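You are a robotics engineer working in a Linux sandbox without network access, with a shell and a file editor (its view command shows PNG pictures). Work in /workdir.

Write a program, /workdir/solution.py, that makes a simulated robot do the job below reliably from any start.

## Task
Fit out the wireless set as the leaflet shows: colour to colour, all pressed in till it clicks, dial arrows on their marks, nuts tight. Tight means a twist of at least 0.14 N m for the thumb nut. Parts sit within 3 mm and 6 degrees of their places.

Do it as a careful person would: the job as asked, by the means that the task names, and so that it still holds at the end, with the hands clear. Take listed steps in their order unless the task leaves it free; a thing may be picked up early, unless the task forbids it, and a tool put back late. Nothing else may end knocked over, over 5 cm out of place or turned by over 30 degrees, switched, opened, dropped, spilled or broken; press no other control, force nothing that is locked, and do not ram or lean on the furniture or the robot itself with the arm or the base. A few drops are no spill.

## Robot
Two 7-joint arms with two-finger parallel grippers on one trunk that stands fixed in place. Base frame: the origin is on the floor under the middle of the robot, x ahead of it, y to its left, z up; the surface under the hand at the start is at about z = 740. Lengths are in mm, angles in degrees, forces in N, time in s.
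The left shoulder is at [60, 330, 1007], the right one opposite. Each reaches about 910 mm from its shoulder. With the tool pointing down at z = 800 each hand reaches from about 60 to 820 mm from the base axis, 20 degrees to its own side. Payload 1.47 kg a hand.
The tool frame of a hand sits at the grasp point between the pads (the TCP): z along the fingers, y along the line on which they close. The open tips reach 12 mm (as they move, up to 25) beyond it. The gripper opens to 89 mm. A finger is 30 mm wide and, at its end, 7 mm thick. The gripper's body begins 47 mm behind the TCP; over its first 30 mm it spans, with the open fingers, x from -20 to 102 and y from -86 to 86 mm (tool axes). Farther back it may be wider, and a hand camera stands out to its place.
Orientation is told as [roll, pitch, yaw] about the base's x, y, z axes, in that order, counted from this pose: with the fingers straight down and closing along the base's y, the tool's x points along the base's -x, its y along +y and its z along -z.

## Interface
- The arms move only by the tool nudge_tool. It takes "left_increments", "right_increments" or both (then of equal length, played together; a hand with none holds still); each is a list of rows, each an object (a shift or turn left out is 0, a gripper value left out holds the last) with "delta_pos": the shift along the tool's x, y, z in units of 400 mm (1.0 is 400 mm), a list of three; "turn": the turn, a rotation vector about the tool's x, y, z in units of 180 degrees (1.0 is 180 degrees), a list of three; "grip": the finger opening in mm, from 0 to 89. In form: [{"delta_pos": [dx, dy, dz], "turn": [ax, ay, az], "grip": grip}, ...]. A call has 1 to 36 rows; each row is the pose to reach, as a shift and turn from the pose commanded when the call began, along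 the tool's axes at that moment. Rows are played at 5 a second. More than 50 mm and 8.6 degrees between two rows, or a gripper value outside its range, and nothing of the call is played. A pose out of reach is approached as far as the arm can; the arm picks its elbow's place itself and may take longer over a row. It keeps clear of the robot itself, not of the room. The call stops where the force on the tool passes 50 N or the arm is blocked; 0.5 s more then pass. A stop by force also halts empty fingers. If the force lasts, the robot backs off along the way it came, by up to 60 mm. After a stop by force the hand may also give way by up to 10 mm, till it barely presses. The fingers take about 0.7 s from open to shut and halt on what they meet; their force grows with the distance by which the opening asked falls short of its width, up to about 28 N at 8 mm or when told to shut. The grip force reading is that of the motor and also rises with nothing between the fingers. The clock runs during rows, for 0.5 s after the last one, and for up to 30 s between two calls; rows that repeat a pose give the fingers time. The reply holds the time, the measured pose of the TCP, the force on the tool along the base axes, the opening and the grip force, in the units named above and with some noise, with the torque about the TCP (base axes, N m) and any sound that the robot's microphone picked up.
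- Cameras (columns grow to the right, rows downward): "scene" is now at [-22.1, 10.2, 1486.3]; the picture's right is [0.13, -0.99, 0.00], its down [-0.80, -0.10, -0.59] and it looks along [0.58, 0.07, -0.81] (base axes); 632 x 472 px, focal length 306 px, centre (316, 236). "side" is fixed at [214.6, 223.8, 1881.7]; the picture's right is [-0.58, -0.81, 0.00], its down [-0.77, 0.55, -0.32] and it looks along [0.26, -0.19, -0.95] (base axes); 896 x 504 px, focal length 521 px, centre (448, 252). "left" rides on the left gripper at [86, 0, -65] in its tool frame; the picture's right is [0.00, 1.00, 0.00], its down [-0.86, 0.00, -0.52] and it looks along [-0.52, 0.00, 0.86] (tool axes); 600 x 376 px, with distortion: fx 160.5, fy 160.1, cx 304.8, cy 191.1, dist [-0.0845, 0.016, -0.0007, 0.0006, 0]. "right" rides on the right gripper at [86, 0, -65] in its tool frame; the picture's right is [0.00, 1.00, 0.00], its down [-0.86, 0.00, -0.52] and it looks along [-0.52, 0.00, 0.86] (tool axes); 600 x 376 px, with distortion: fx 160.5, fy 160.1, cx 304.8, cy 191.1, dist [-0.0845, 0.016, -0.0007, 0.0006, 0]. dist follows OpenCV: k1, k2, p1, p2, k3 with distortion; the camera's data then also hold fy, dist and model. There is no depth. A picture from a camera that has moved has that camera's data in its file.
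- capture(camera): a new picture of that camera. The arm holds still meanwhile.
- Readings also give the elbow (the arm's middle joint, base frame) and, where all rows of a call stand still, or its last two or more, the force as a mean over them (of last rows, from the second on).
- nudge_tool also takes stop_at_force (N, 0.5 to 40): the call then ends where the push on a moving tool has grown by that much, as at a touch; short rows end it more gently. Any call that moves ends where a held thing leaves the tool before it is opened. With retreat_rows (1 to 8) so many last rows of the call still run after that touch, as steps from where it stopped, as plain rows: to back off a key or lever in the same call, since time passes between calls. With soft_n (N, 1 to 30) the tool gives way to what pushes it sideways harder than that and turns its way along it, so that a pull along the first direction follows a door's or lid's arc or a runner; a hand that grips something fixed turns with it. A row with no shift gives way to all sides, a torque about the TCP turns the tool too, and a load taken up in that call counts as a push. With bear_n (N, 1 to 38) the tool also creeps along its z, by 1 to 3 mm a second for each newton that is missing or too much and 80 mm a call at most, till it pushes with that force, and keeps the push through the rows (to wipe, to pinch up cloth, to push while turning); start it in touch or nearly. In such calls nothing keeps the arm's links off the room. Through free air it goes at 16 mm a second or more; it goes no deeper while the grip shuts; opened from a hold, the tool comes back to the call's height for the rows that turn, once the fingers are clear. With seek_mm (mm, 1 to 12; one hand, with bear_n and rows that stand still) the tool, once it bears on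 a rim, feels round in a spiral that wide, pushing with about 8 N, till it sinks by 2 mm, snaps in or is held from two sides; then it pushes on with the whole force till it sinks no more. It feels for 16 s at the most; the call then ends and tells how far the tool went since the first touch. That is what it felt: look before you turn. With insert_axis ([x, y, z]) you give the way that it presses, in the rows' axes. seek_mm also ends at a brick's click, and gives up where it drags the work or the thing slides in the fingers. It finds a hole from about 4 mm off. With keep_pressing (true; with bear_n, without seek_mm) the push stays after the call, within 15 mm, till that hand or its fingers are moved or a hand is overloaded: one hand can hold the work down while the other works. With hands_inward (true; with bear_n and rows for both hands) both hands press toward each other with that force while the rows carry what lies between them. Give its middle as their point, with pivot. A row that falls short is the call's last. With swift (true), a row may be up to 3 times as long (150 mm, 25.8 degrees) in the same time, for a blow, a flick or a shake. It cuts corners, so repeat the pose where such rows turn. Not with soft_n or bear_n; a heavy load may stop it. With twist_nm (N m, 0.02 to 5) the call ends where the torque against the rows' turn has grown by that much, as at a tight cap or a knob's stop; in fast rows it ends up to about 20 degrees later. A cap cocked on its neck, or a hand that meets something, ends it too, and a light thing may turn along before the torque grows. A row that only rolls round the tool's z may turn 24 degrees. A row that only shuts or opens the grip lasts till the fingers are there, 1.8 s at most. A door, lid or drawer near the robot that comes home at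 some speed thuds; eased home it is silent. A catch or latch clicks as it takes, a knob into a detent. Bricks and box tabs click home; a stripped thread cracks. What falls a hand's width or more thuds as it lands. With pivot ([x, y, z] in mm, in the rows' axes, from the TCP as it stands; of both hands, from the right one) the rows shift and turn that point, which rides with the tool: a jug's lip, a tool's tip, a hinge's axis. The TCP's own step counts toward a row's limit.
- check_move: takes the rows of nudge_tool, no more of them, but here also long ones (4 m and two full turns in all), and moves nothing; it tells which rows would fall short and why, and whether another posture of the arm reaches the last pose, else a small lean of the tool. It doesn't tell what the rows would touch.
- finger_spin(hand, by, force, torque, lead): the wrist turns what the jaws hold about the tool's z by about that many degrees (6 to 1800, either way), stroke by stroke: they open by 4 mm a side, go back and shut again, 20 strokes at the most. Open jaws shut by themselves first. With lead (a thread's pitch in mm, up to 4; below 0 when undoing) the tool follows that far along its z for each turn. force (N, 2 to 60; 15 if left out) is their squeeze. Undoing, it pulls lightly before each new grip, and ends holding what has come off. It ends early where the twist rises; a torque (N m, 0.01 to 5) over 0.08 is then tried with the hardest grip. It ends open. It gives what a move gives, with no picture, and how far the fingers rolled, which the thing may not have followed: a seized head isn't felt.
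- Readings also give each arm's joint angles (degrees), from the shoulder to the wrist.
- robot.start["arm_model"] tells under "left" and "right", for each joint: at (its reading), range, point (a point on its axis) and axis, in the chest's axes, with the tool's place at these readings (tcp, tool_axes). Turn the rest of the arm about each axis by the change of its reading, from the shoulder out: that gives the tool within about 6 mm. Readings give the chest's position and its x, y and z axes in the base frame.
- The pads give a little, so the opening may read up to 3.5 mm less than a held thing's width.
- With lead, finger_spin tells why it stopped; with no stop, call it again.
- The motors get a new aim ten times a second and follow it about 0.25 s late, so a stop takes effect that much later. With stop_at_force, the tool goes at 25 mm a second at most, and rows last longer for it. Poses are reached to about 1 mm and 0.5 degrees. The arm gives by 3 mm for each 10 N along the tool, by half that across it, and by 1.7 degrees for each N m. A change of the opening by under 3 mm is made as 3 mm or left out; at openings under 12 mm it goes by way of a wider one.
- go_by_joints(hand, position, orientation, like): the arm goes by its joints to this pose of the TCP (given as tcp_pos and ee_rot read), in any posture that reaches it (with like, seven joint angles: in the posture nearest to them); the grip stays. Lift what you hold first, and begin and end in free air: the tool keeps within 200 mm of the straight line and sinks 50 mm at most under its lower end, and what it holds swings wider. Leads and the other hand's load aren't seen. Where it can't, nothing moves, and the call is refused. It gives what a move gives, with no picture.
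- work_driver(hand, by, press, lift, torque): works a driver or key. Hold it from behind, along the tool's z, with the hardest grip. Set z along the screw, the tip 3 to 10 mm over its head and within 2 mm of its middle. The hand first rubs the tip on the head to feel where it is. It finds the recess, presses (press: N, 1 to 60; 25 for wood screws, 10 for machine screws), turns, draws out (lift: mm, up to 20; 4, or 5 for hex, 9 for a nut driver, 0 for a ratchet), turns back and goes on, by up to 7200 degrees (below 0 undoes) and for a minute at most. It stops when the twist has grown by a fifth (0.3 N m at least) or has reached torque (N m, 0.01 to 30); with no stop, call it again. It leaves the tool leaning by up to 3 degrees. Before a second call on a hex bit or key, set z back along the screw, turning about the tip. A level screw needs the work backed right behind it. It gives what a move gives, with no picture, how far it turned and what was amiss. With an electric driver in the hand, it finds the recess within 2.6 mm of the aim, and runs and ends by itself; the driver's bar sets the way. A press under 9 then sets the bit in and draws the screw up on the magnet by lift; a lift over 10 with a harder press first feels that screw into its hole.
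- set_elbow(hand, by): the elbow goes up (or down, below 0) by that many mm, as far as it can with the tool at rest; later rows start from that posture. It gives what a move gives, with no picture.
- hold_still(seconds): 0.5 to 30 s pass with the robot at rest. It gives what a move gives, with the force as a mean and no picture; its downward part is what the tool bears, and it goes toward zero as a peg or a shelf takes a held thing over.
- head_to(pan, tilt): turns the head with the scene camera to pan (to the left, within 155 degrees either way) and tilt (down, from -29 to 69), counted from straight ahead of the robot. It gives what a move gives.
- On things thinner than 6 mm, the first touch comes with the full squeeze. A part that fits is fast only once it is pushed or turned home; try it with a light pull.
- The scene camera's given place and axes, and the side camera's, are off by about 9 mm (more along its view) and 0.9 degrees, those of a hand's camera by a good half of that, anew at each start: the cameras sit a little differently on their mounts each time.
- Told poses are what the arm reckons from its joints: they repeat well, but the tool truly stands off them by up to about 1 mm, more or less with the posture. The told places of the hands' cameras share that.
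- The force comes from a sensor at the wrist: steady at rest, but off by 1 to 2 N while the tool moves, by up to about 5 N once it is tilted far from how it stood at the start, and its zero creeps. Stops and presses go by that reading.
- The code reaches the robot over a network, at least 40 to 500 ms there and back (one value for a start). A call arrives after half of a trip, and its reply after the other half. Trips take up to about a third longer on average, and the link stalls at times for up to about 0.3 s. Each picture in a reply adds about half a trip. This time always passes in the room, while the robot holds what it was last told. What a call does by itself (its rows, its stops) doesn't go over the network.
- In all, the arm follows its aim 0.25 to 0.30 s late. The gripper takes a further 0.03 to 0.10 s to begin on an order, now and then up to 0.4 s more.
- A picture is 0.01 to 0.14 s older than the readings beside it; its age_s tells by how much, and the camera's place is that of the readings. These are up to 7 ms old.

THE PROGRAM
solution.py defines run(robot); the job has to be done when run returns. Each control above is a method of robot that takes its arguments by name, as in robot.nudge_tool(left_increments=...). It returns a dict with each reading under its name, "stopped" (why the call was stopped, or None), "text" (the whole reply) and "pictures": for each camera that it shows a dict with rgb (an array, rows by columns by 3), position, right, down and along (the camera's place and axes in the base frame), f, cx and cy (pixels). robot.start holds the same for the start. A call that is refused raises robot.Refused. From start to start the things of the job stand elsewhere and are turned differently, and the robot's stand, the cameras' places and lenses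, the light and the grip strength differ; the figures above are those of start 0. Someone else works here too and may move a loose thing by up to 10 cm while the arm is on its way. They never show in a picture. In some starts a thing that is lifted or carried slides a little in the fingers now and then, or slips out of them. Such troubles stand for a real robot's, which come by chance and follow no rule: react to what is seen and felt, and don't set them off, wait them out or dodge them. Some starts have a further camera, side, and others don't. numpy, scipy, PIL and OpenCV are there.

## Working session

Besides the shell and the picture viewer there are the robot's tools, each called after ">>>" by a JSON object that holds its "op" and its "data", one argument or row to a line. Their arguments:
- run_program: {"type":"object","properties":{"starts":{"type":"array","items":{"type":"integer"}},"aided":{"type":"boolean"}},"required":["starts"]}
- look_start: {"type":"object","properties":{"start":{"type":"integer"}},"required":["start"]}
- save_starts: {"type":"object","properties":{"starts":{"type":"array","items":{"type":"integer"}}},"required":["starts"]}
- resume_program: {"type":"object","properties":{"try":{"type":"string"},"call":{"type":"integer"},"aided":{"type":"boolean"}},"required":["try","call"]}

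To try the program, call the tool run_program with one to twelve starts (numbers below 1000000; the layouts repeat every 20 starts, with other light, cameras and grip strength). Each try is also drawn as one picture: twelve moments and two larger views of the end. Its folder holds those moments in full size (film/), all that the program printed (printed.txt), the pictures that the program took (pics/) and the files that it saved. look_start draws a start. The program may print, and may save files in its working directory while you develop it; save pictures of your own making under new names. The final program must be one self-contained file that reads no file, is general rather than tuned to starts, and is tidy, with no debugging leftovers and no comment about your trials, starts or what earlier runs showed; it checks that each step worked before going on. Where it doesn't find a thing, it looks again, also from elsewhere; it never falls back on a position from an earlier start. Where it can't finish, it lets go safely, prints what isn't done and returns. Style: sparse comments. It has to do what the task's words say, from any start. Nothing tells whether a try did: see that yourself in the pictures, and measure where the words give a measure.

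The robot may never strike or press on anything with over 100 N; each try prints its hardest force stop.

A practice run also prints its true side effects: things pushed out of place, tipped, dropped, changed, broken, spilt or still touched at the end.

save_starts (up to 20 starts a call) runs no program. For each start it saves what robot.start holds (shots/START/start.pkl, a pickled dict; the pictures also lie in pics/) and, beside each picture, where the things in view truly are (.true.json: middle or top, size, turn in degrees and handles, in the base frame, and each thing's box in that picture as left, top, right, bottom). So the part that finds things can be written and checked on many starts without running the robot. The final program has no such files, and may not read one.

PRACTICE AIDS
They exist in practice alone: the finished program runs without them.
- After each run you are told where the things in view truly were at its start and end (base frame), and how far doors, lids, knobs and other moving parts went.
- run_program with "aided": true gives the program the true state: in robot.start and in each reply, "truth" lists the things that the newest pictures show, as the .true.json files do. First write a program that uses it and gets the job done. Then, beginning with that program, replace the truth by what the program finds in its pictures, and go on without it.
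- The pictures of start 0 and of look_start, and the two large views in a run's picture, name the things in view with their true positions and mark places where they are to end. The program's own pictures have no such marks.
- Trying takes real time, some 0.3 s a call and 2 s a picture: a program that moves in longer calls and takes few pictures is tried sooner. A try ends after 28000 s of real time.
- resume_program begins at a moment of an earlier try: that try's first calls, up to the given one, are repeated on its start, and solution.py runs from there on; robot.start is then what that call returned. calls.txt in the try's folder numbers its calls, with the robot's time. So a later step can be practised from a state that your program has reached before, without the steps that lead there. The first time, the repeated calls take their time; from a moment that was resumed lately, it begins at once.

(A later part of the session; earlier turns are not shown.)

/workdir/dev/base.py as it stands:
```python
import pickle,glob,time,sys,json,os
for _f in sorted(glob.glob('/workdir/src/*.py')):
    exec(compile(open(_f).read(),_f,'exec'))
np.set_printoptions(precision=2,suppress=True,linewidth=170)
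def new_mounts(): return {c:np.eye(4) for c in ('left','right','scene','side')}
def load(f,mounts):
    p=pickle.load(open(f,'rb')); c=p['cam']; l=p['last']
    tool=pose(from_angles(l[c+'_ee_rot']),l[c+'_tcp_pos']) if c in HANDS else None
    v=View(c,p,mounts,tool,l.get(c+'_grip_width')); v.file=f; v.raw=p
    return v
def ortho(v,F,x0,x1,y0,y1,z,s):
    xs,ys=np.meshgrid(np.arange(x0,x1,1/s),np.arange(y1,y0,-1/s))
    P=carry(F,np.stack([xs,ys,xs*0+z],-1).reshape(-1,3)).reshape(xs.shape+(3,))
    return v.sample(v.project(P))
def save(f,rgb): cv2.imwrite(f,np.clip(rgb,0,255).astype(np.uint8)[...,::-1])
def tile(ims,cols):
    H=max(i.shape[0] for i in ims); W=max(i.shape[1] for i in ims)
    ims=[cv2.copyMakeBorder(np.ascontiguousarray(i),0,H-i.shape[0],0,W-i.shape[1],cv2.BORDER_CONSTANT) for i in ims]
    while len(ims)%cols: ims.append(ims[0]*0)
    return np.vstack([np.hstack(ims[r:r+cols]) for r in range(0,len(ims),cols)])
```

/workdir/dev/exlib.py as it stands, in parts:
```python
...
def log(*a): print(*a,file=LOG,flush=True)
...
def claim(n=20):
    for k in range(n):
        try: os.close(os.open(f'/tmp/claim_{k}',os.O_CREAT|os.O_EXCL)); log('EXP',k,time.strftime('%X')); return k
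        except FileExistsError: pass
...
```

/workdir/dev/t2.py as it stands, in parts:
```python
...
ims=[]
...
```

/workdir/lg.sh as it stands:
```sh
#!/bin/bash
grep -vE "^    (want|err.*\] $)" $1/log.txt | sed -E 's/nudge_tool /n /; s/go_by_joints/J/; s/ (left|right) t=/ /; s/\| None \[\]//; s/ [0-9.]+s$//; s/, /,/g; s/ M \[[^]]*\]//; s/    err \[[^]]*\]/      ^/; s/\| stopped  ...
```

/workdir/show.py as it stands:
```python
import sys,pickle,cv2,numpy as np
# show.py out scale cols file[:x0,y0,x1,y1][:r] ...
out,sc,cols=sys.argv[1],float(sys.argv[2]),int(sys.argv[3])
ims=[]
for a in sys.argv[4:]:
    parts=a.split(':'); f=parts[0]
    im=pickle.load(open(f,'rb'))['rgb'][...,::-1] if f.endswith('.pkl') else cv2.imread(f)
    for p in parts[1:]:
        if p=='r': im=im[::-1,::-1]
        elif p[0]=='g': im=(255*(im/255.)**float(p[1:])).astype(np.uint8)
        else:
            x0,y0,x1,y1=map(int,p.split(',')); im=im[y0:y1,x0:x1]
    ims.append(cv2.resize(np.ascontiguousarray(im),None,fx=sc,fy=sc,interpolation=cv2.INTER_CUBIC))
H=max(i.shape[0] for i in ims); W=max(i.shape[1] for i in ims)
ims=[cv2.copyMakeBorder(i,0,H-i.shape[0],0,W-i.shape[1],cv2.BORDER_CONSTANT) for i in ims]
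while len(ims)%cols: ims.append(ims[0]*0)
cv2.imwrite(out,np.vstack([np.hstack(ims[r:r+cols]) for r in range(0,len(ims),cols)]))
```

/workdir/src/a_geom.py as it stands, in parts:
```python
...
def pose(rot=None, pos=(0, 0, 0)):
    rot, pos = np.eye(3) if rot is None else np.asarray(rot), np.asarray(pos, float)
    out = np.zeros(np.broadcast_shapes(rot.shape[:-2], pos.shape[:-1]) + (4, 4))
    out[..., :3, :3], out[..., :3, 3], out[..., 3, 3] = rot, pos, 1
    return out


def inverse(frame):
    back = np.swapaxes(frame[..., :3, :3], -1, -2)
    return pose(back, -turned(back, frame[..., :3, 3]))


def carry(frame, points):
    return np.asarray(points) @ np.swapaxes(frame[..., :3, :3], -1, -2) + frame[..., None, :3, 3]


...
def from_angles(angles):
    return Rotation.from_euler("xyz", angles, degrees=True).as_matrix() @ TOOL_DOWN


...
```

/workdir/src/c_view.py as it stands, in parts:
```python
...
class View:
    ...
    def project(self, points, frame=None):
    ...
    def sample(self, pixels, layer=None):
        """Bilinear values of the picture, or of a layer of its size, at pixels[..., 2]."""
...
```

View /workdir/v/a.png

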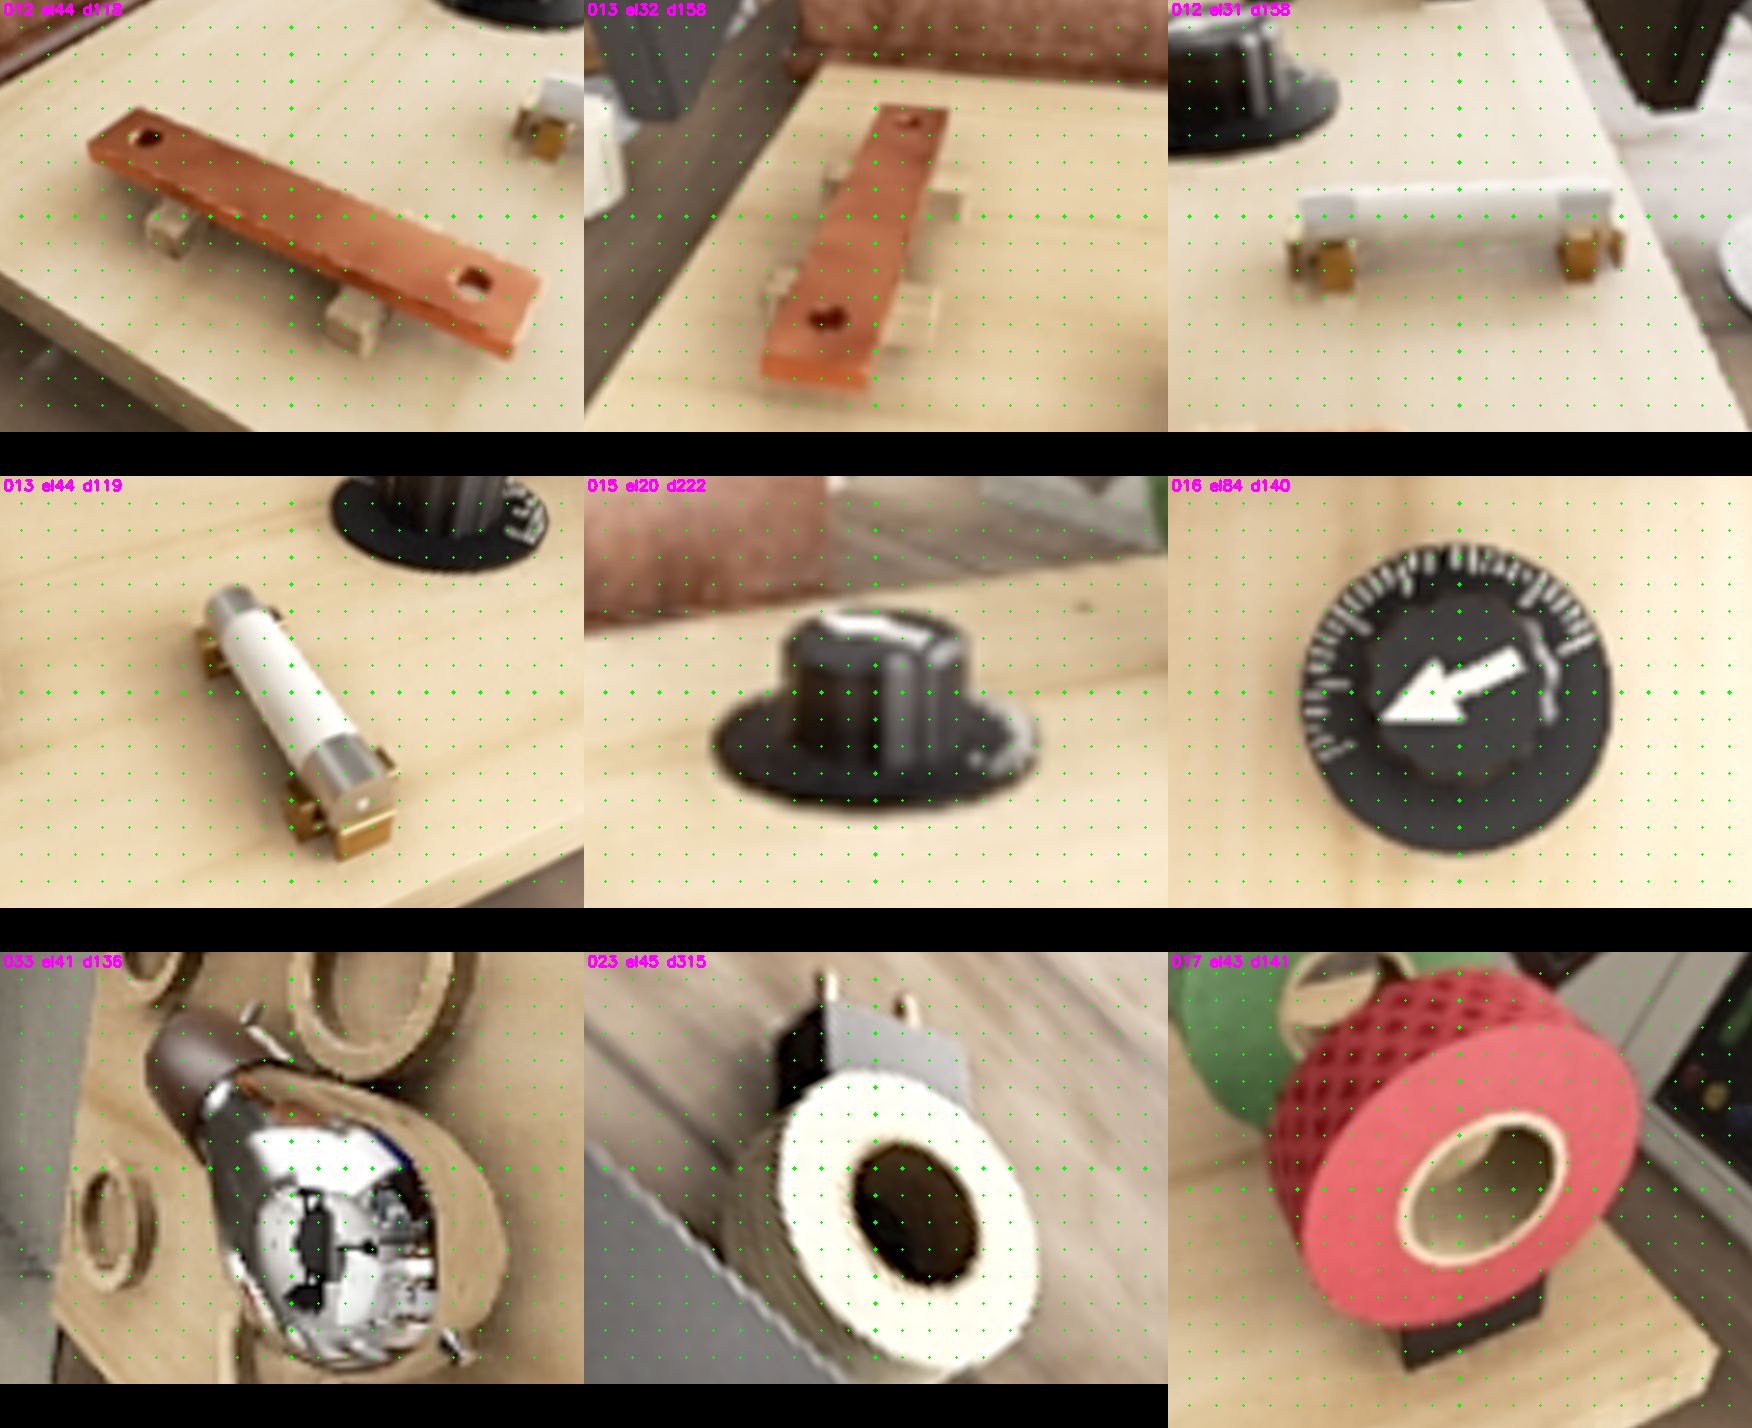

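View /workdir/v/b.png

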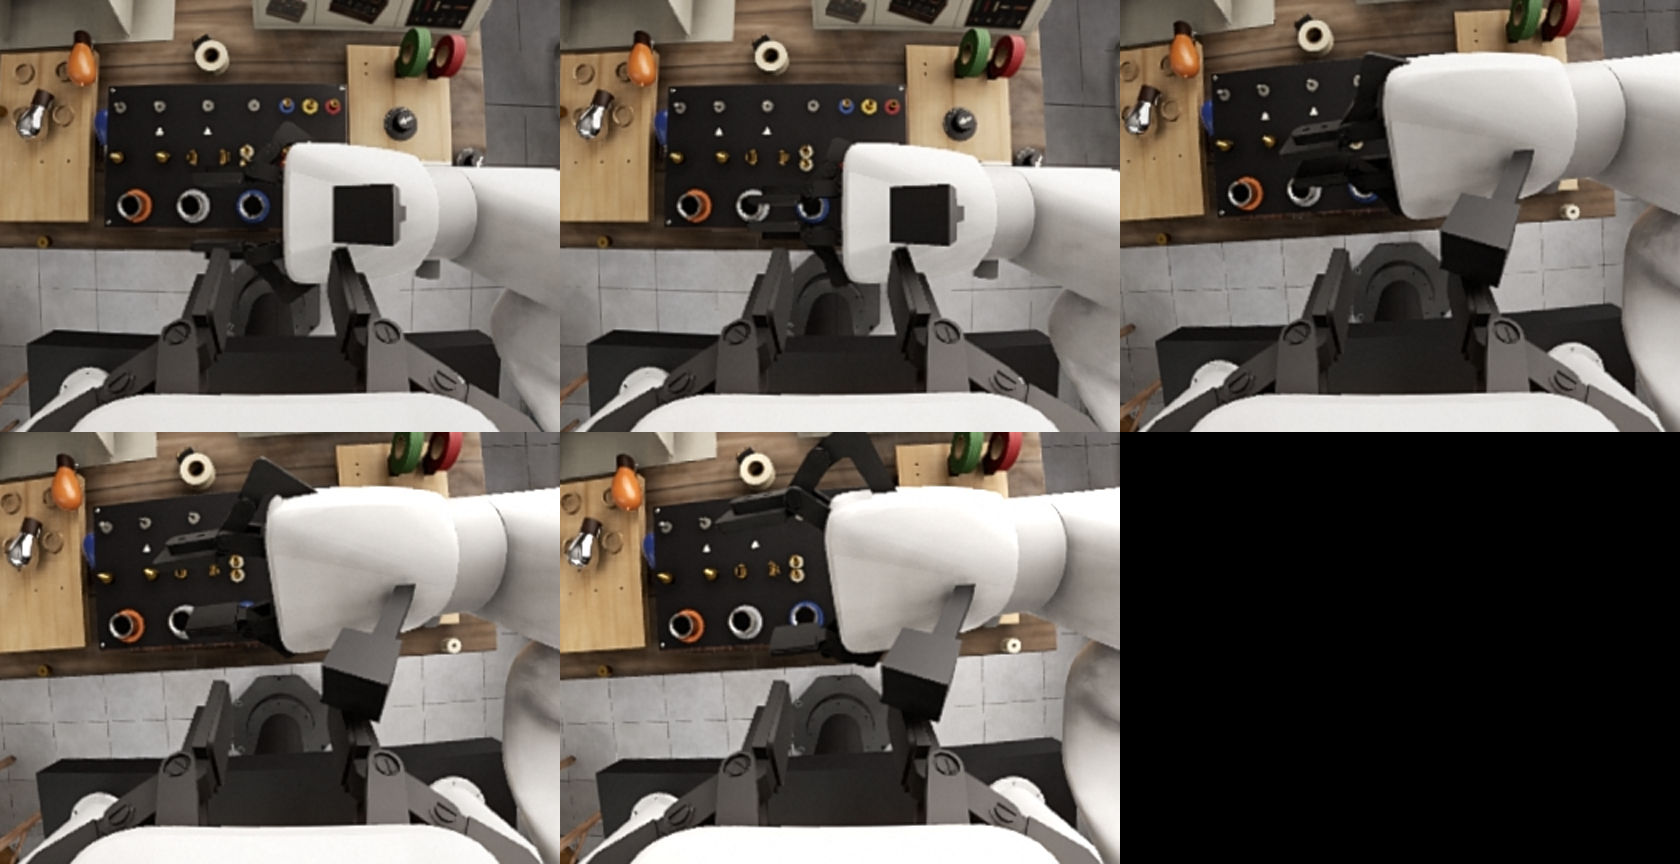

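```bash
cd /workdir
sed -i 's/f=parts\[0\]/f=sorted(__import__("glob").glob(parts[0]))[0]/' show.py
A=runs/005_start0; B=runs/005_start40; C=220,140,390,280:r
python3 show.py v/a.png 2.2 4 "$A/shot_005*:$C" "$A/shot_008*:$C" "$A/shot_010*:$C" "$A/shot_013*:$C" "$B/shot_001*:$C" "$B/shot_006*:$C" "$B/shot_011*:$C" "$B/shot_012*:$C"
cat > dev/t5.py <<'EOF'
exec(open('dev/base.py').read())
M=new_mounts(); ims=[]
for i in (14,15,18):
    v=load(f'runs/005_start20/shot_{i:03d}_grip.pkl',M); l=v.raw['last']; T=pose(from_angles(l['right_ee_rot']),l['right_tcp_pos'])
    print(l['right_grip_width'],(inverse(T)@v.frame)[:3,3],l['right_joint angles'])
    if i==18: continue
    zs,ys=np.meshgrid(np.arange(40,-200,-1/3.),np.arange(-100,100,1/3.))
    im=v.sample(v.project(carry(T,np.stack([zs*0+12,ys,zs],-1).reshape(-1,3)).reshape(zs.shape+(3,)))); im=(255*(im/255)**.45).astype(np.uint8)
    for z in range(40,-200,-20):
        for y in range(-100,100,20): cv2.circle(im,((40-z)*3,(y+100)*3),3 if y==0 or z==0 else 1,(0,255,0),-1)
    ims.append(im)
save('v/b.png',tile(ims,2))
EOF
python3 dev/t5.py
```

```text
44.4 [187.84  -0.55 -45.56] [91.2, 13.0, -76.3, 141.7, 109.4, 90.7, -142.6]
13.6 [188.92  -0.54 -46.57] [91.2, 13.0, -76.3, 141.7, 109.4, 90.7, -142.6]
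88.8 [150.62  69.61 -58.83] [94.7, 46.6, -90.1, 138.9, 123.7, 120.3, -167.9]
```

View /workdir/v/a.png

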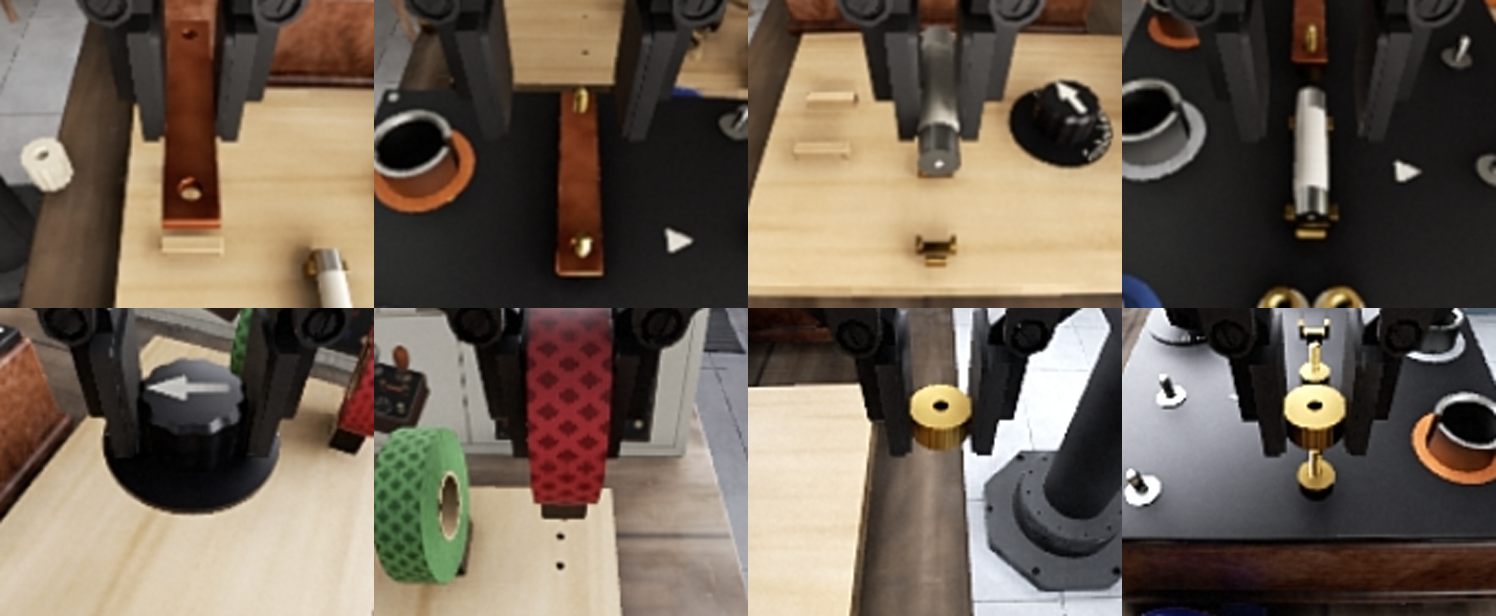

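View /workdir/v/b.png

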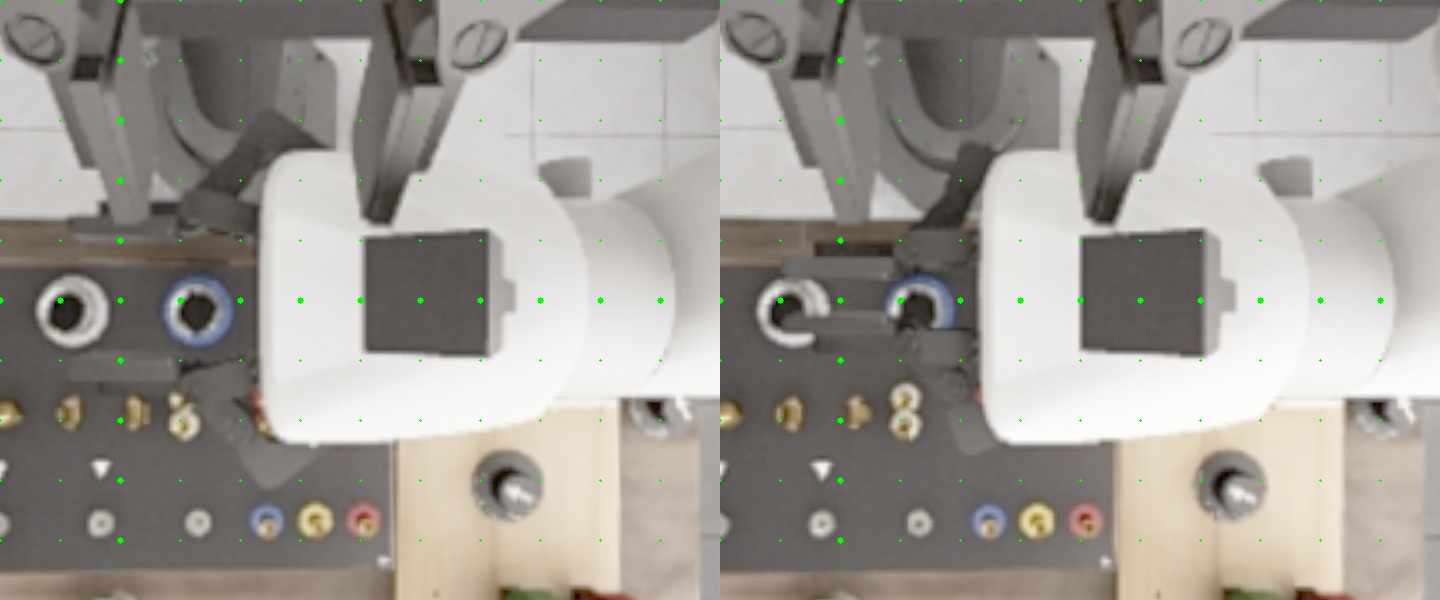

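>>> {"op": "run_program", "data": {
  "starts": [114,102],
  "aided": true
}}

```text
start 114: the program ran to its end; ended at 77 s after 67 calls; force stops 0; side effects: none; picture: runs/006_start114/film.png
truly, at the start (base frame, mm): wireless case middle [651.0, 173.0, 792.0], turned -90.0 degrees; copper link middle [500.0, -135.0, 766.0], turned -90.0 degrees; thumb nut middle [444.0, 584.0, 750.0], turned -146.0 degrees; thumb nut middle [518.0, 652.0, 747.0], turned -82.0 degrees; resistor cartridge middle [563.0, -190.0, 766.0], turned -90.0 degrees; small knob middle [616.0, -195.0, 767.0], turned 146.0 degrees; small knob middle [489.0, -289.0, 751.0], turned 149.0 degrees; tuning dial middle [451.0, 0.0, 751.0], turned 45.0 degrees; tuning dial middle [633.0, -86.0, 767.0], turned 144.0 degrees; red plug middle [594.0, 648.0, 747.0], turned -32.0 degrees; yellow plug middle [430.0, 511.0, 747.0], turned 153.0 degrees; blue plug middle [411.0, 600.0, 747.0], turned 91.0 degrees; green coil middle [740.0, -135.0, 792.0], turned -90.0 degrees; red coil middle [740.0, -197.0, 788.0], turned -90.0 degrees; cream coil middle [657.0, -305.0, 749.0], turned -117.0 degrees; silver valve middle [496.0, 508.0, 775.0], turned 31.0 degrees
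truly, at the end (base frame, mm): wireless case middle [651.0, 173.0, 792.0], turned -90.0 degrees; copper link middle [500.0, -135.0, 766.0], turned -90.0 degrees; thumb nut middle [444.0, 584.0, 750.0], turned -146.0 degrees; thumb nut middle [518.0, 652.0, 747.0], turned -82.0 degrees; resistor cartridge middle [563.0, -190.0, 766.0], turned -90.0 degrees; small knob middle [616.0, -195.0, 767.0], turned 146.0 degrees; small knob middle [489.0, -289.0, 751.0], turned 149.0 degrees; tuning dial middle [451.0, 0.0, 751.0], turned 45.0 degrees; tuning dial middle [633.0, -86.0, 767.0], turned 144.0 degrees; red plug middle [594.0, 648.0, 747.0], turned -32.0 degrees; yellow plug middle [430.0, 511.0, 747.0], turned 153.0 degrees; blue plug middle [411.0, 600.0, 747.0], turned 91.0 degrees; green coil middle [740.0, -135.0, 792.0], turned -90.0 degrees; red coil middle [740.0, -197.0, 788.0], turned -90.0 degrees; cream coil middle [657.0, -305.0, 749.0], turned -117.0 degrees; silver valve middle [496.0, 508.0, 775.0], turned 31.0 degrees

start 102: the program ran to its end; ended at 74 s after 68 calls; force stops 0; side effects: none; picture: runs/006_start102/film.png
truly, at the start (base frame, mm): wireless case middle [493.0, 178.0, 792.0], turned 84.0 degrees; copper link middle [440.0, -150.0, 766.0], turned -90.0 degrees; thumb nut middle [464.0, 513.0, 763.0], turned -76.0 degrees; thumb nut middle [562.0, 652.0, 747.0], turned 100.0 degrees; resistor cartridge middle [503.0, -205.0, 766.0], turned -90.0 degrees; small knob middle [675.0, 73.0, 751.0], turned -100.0 degrees; small knob middle [712.0, -22.0, 751.0], turned 132.0 degrees; tuning dial middle [654.0, -295.0, 751.0], turned -18.0 degrees; tuning dial middle [568.0, -252.0, 765.0], turned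 179.0 degrees; red plug middle [695.0, 312.0, 747.0], turned 15.0 degrees; yellow plug middle [698.0, 640.0, 747.0], turned 123.0 degrees; blue plug middle [505.0, 642.0, 747.0], turned 163.0 degrees; green coil middle [680.0, -150.0, 792.0], turned -90.0 degrees; red coil middle [680.0, -212.0, 788.0], turned -90.0 degrees; cream coil middle [695.0, 162.0, 749.0], turned -53.0 degrees; silver valve middle [611.0, 656.0, 759.0], turned 147.0 degrees
truly, at the end (base frame, mm): wireless case middle [493.0, 178.0, 792.0], turned 84.0 degrees; copper link middle [440.0, -150.0, 766.0], turned -90.0 degrees; thumb nut middle [464.0, 513.0, 763.0], turned -76.0 degrees; thumb nut middle [562.0, 652.0, 747.0], turned 100.0 degrees; resistor cartridge middle [503.0, -205.0, 766.0], turned -90.0 degrees; small knob middle [675.0, 73.0, 751.0], turned -100.0 degrees; small knob middle [712.0, -22.0, 751.0], turned 132.0 degrees; tuning dial middle [654.0, -295.0, 751.0], turned -18.0 degrees; tuning dial middle [568.0, -252.0, 765.0], turned 179.0 degrees; yellow plug middle [698.0, 640.0, 747.0], turned 123.0 degrees; blue plug middle [505.0, 642.0, 747.0], turned 163.0 degrees; green coil middle [680.0, -150.0, 792.0], turned -90.0 degrees; red coil middle [680.0, -212.0, 788.0], turned -90.0 degrees; cream coil middle [695.0, 162.0, 749.0], turned -53.0 degrees; silver valve middle [611.0, 656.0, 759.0], turned 147.0 degrees; blue valve middle [422.0, 639.0, 767.0], turned 123.0 degrees
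```

```bash
cd /workdir; for R in $(ls -d runs/* | tail -2); do echo $R; grep -E "^BEG|^END|REFUS|no IK" $R/log.txt; grep err $R/log.txt | awk '{gsub(/[\[\]]/," "); m=0; for(i=2;i<=7;i++){a=$i<0?-$i:$i; if(a>m)m=a}; if(m>3) print NR,$0}'; done; R=$(ls -d runs/*114); python3 show.py v/a.png 1 3 "$R/shot_002*" "$R/shot_003*" "$R/shot_004*" "$R/shot_005*" "$R/shot_007*" "$R/shot_014*" "$R/shot_017*" "$R/shot_023*" "$R/shot_028*"
```

```text
runs/006_start102
BEGIN 08:16:07 0.00 0.00 0.00 1/133 2261
END 08:17:57 0.08 0.02 0.00 2/132 2262
runs/006_start114
BEGIN 08:16:05 0.00 0.00 0.00 1/130 2258
no IK
END 08:17:58 0.08 0.02 0.00 1/129 2262
8     err  -0.03  3.08 -0.26 -0.2  -0.43 -0.1   
9     err   37.26  10.55  13.16  -9.59 -24.46  39.06  
10     err  -15.69  13.6   -1.37   5.01   7.41  72.59  
```

View /workdir/v/a.png

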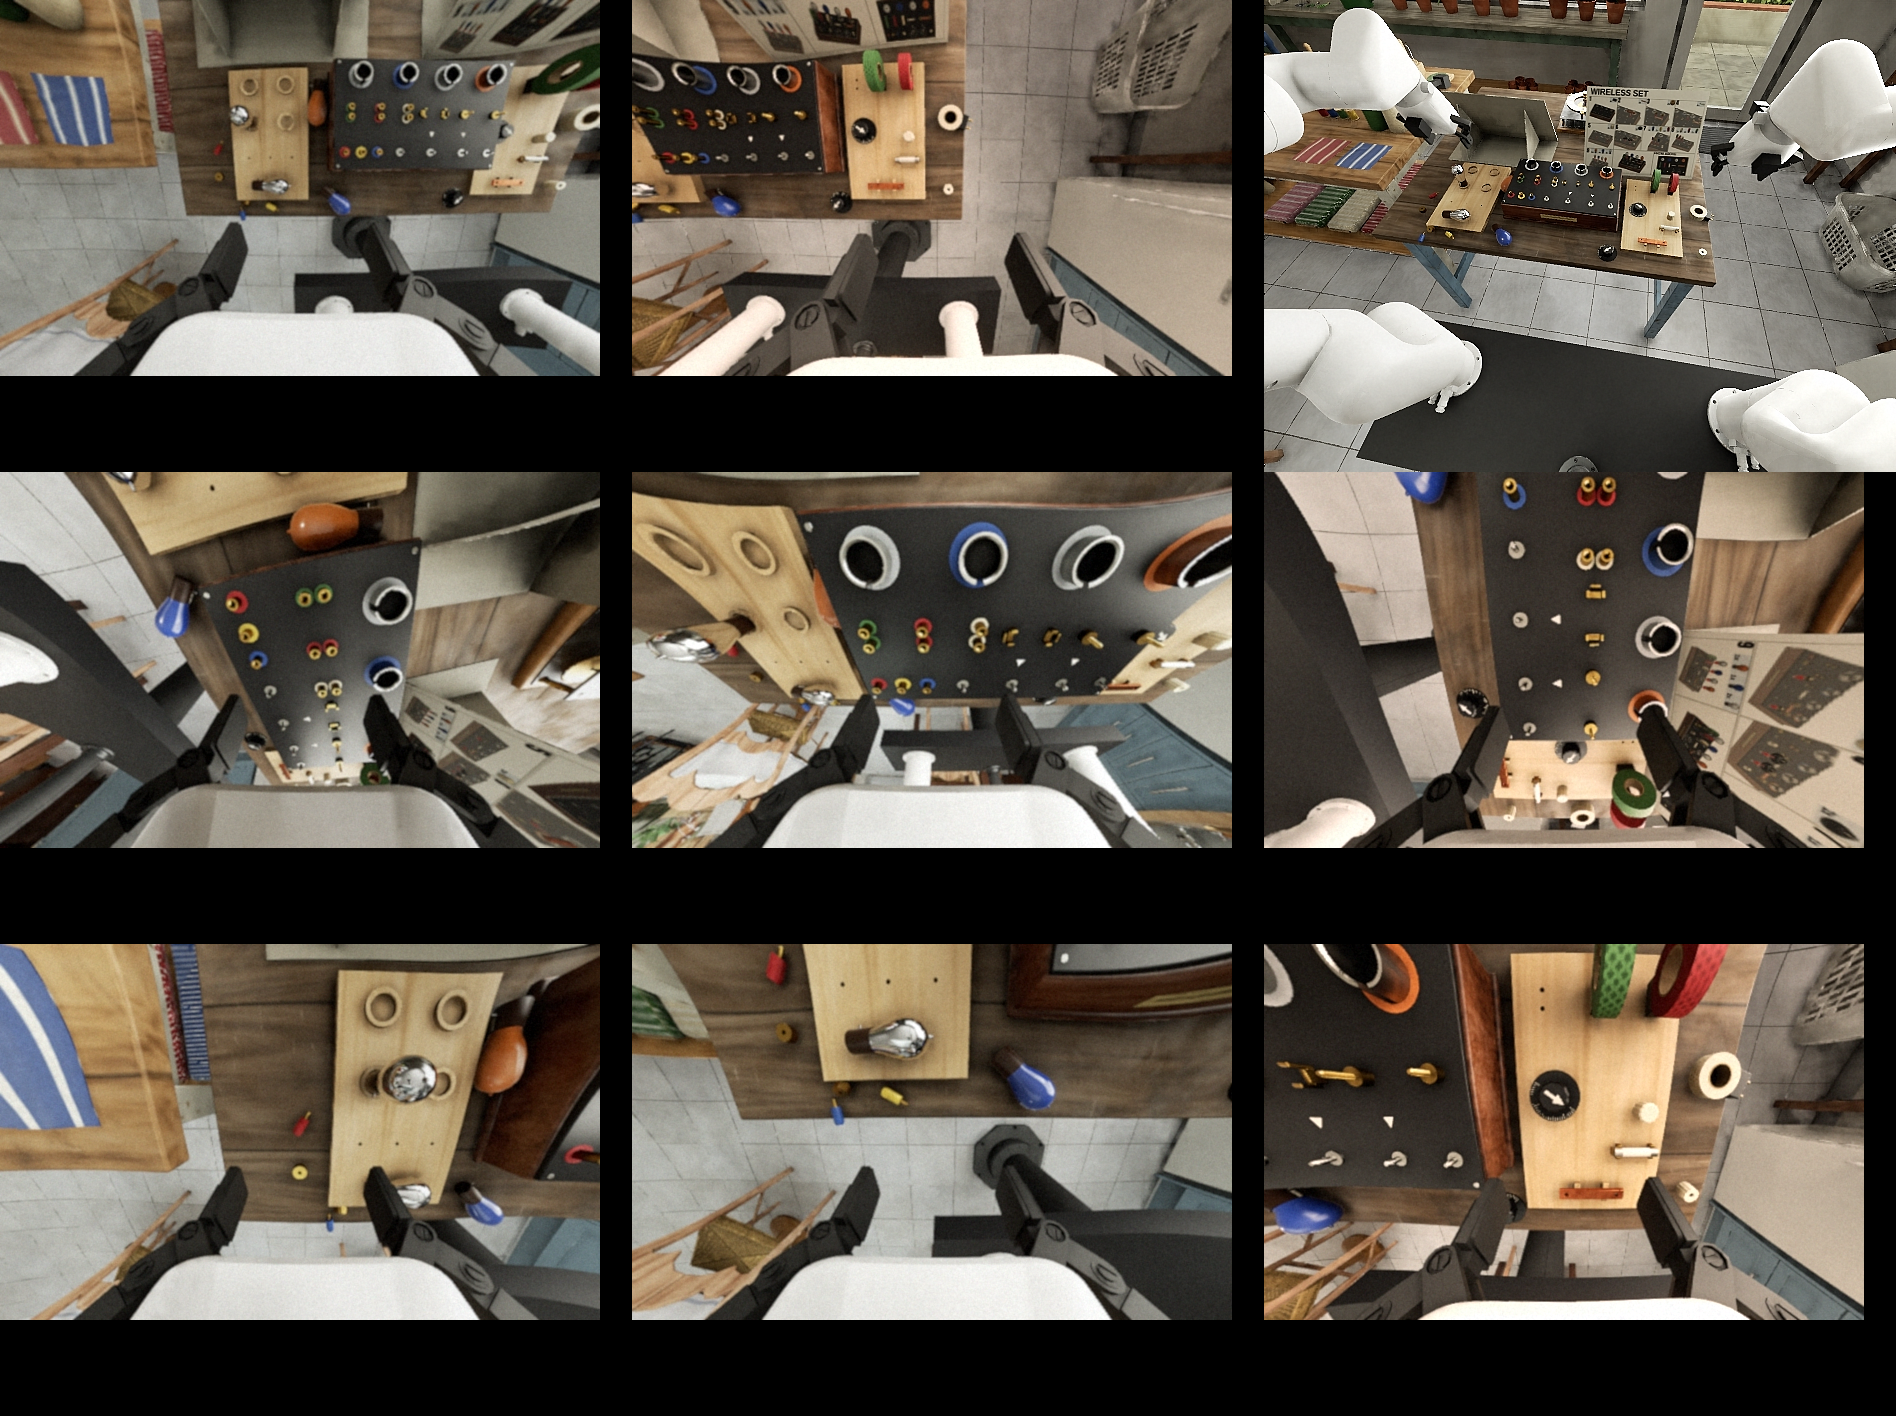

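```bash
cd /workdir && ls && ls runs* 2>/dev/null; ls src dev
```

```text
dev
ex1.py
lg.sh
lib0.py
pics
runs
shots
show.py
solution.py
src
start0
v
gripper (tool frame): pad 30 wide x37 long, 7 thick at tip(9 from 10 back); tip(w)=12+sqrt(55^2-(35.5-(89-w)/2)^2)-42; knuckle z -18..-45, y w/2-2..w/2+17; linkage corner z-50,y=w/2+40;
 body z<-47: y+-48, x+-20 widening to +-38 at z-140; camera = 20mm cube centred (91.7,0,-74.4) on a stalk => camera-low tilt up to ~42deg on a table, camera-high ~65
## DESIGN
- calibrate hand cams + case pose by edge BA; survey (tool yaw 180 is mid J7 and gives best reach); model-based multi-view edge fit for parts; in-hand fit by own camera
- planner: grasp sets (phi, alpha, offsets; end-to-end grips for plugs; base grip for valves), SDF primitives collision, direct / handover (coils) / table rest; move blocking neighbours
- approach/retreat along -Z projected into finger plane; track commanded pose; insertion by seek_mm; verify snap; back wall (leaflet, cardboard stand) at x ~ coil x+50..
002_start0
003_start0
004_start0
005_start0
005_start20
005_start40
006_start102
006_start114
dev:
base.py
ex2.py
ex3.py
ex4.py
exlib.py
m0.pkl
t1.py
t2.py
t3.py
t4.py
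t5.py
t_kin.py

src:
a_geom.py
b_kin.py
c_view.py
```

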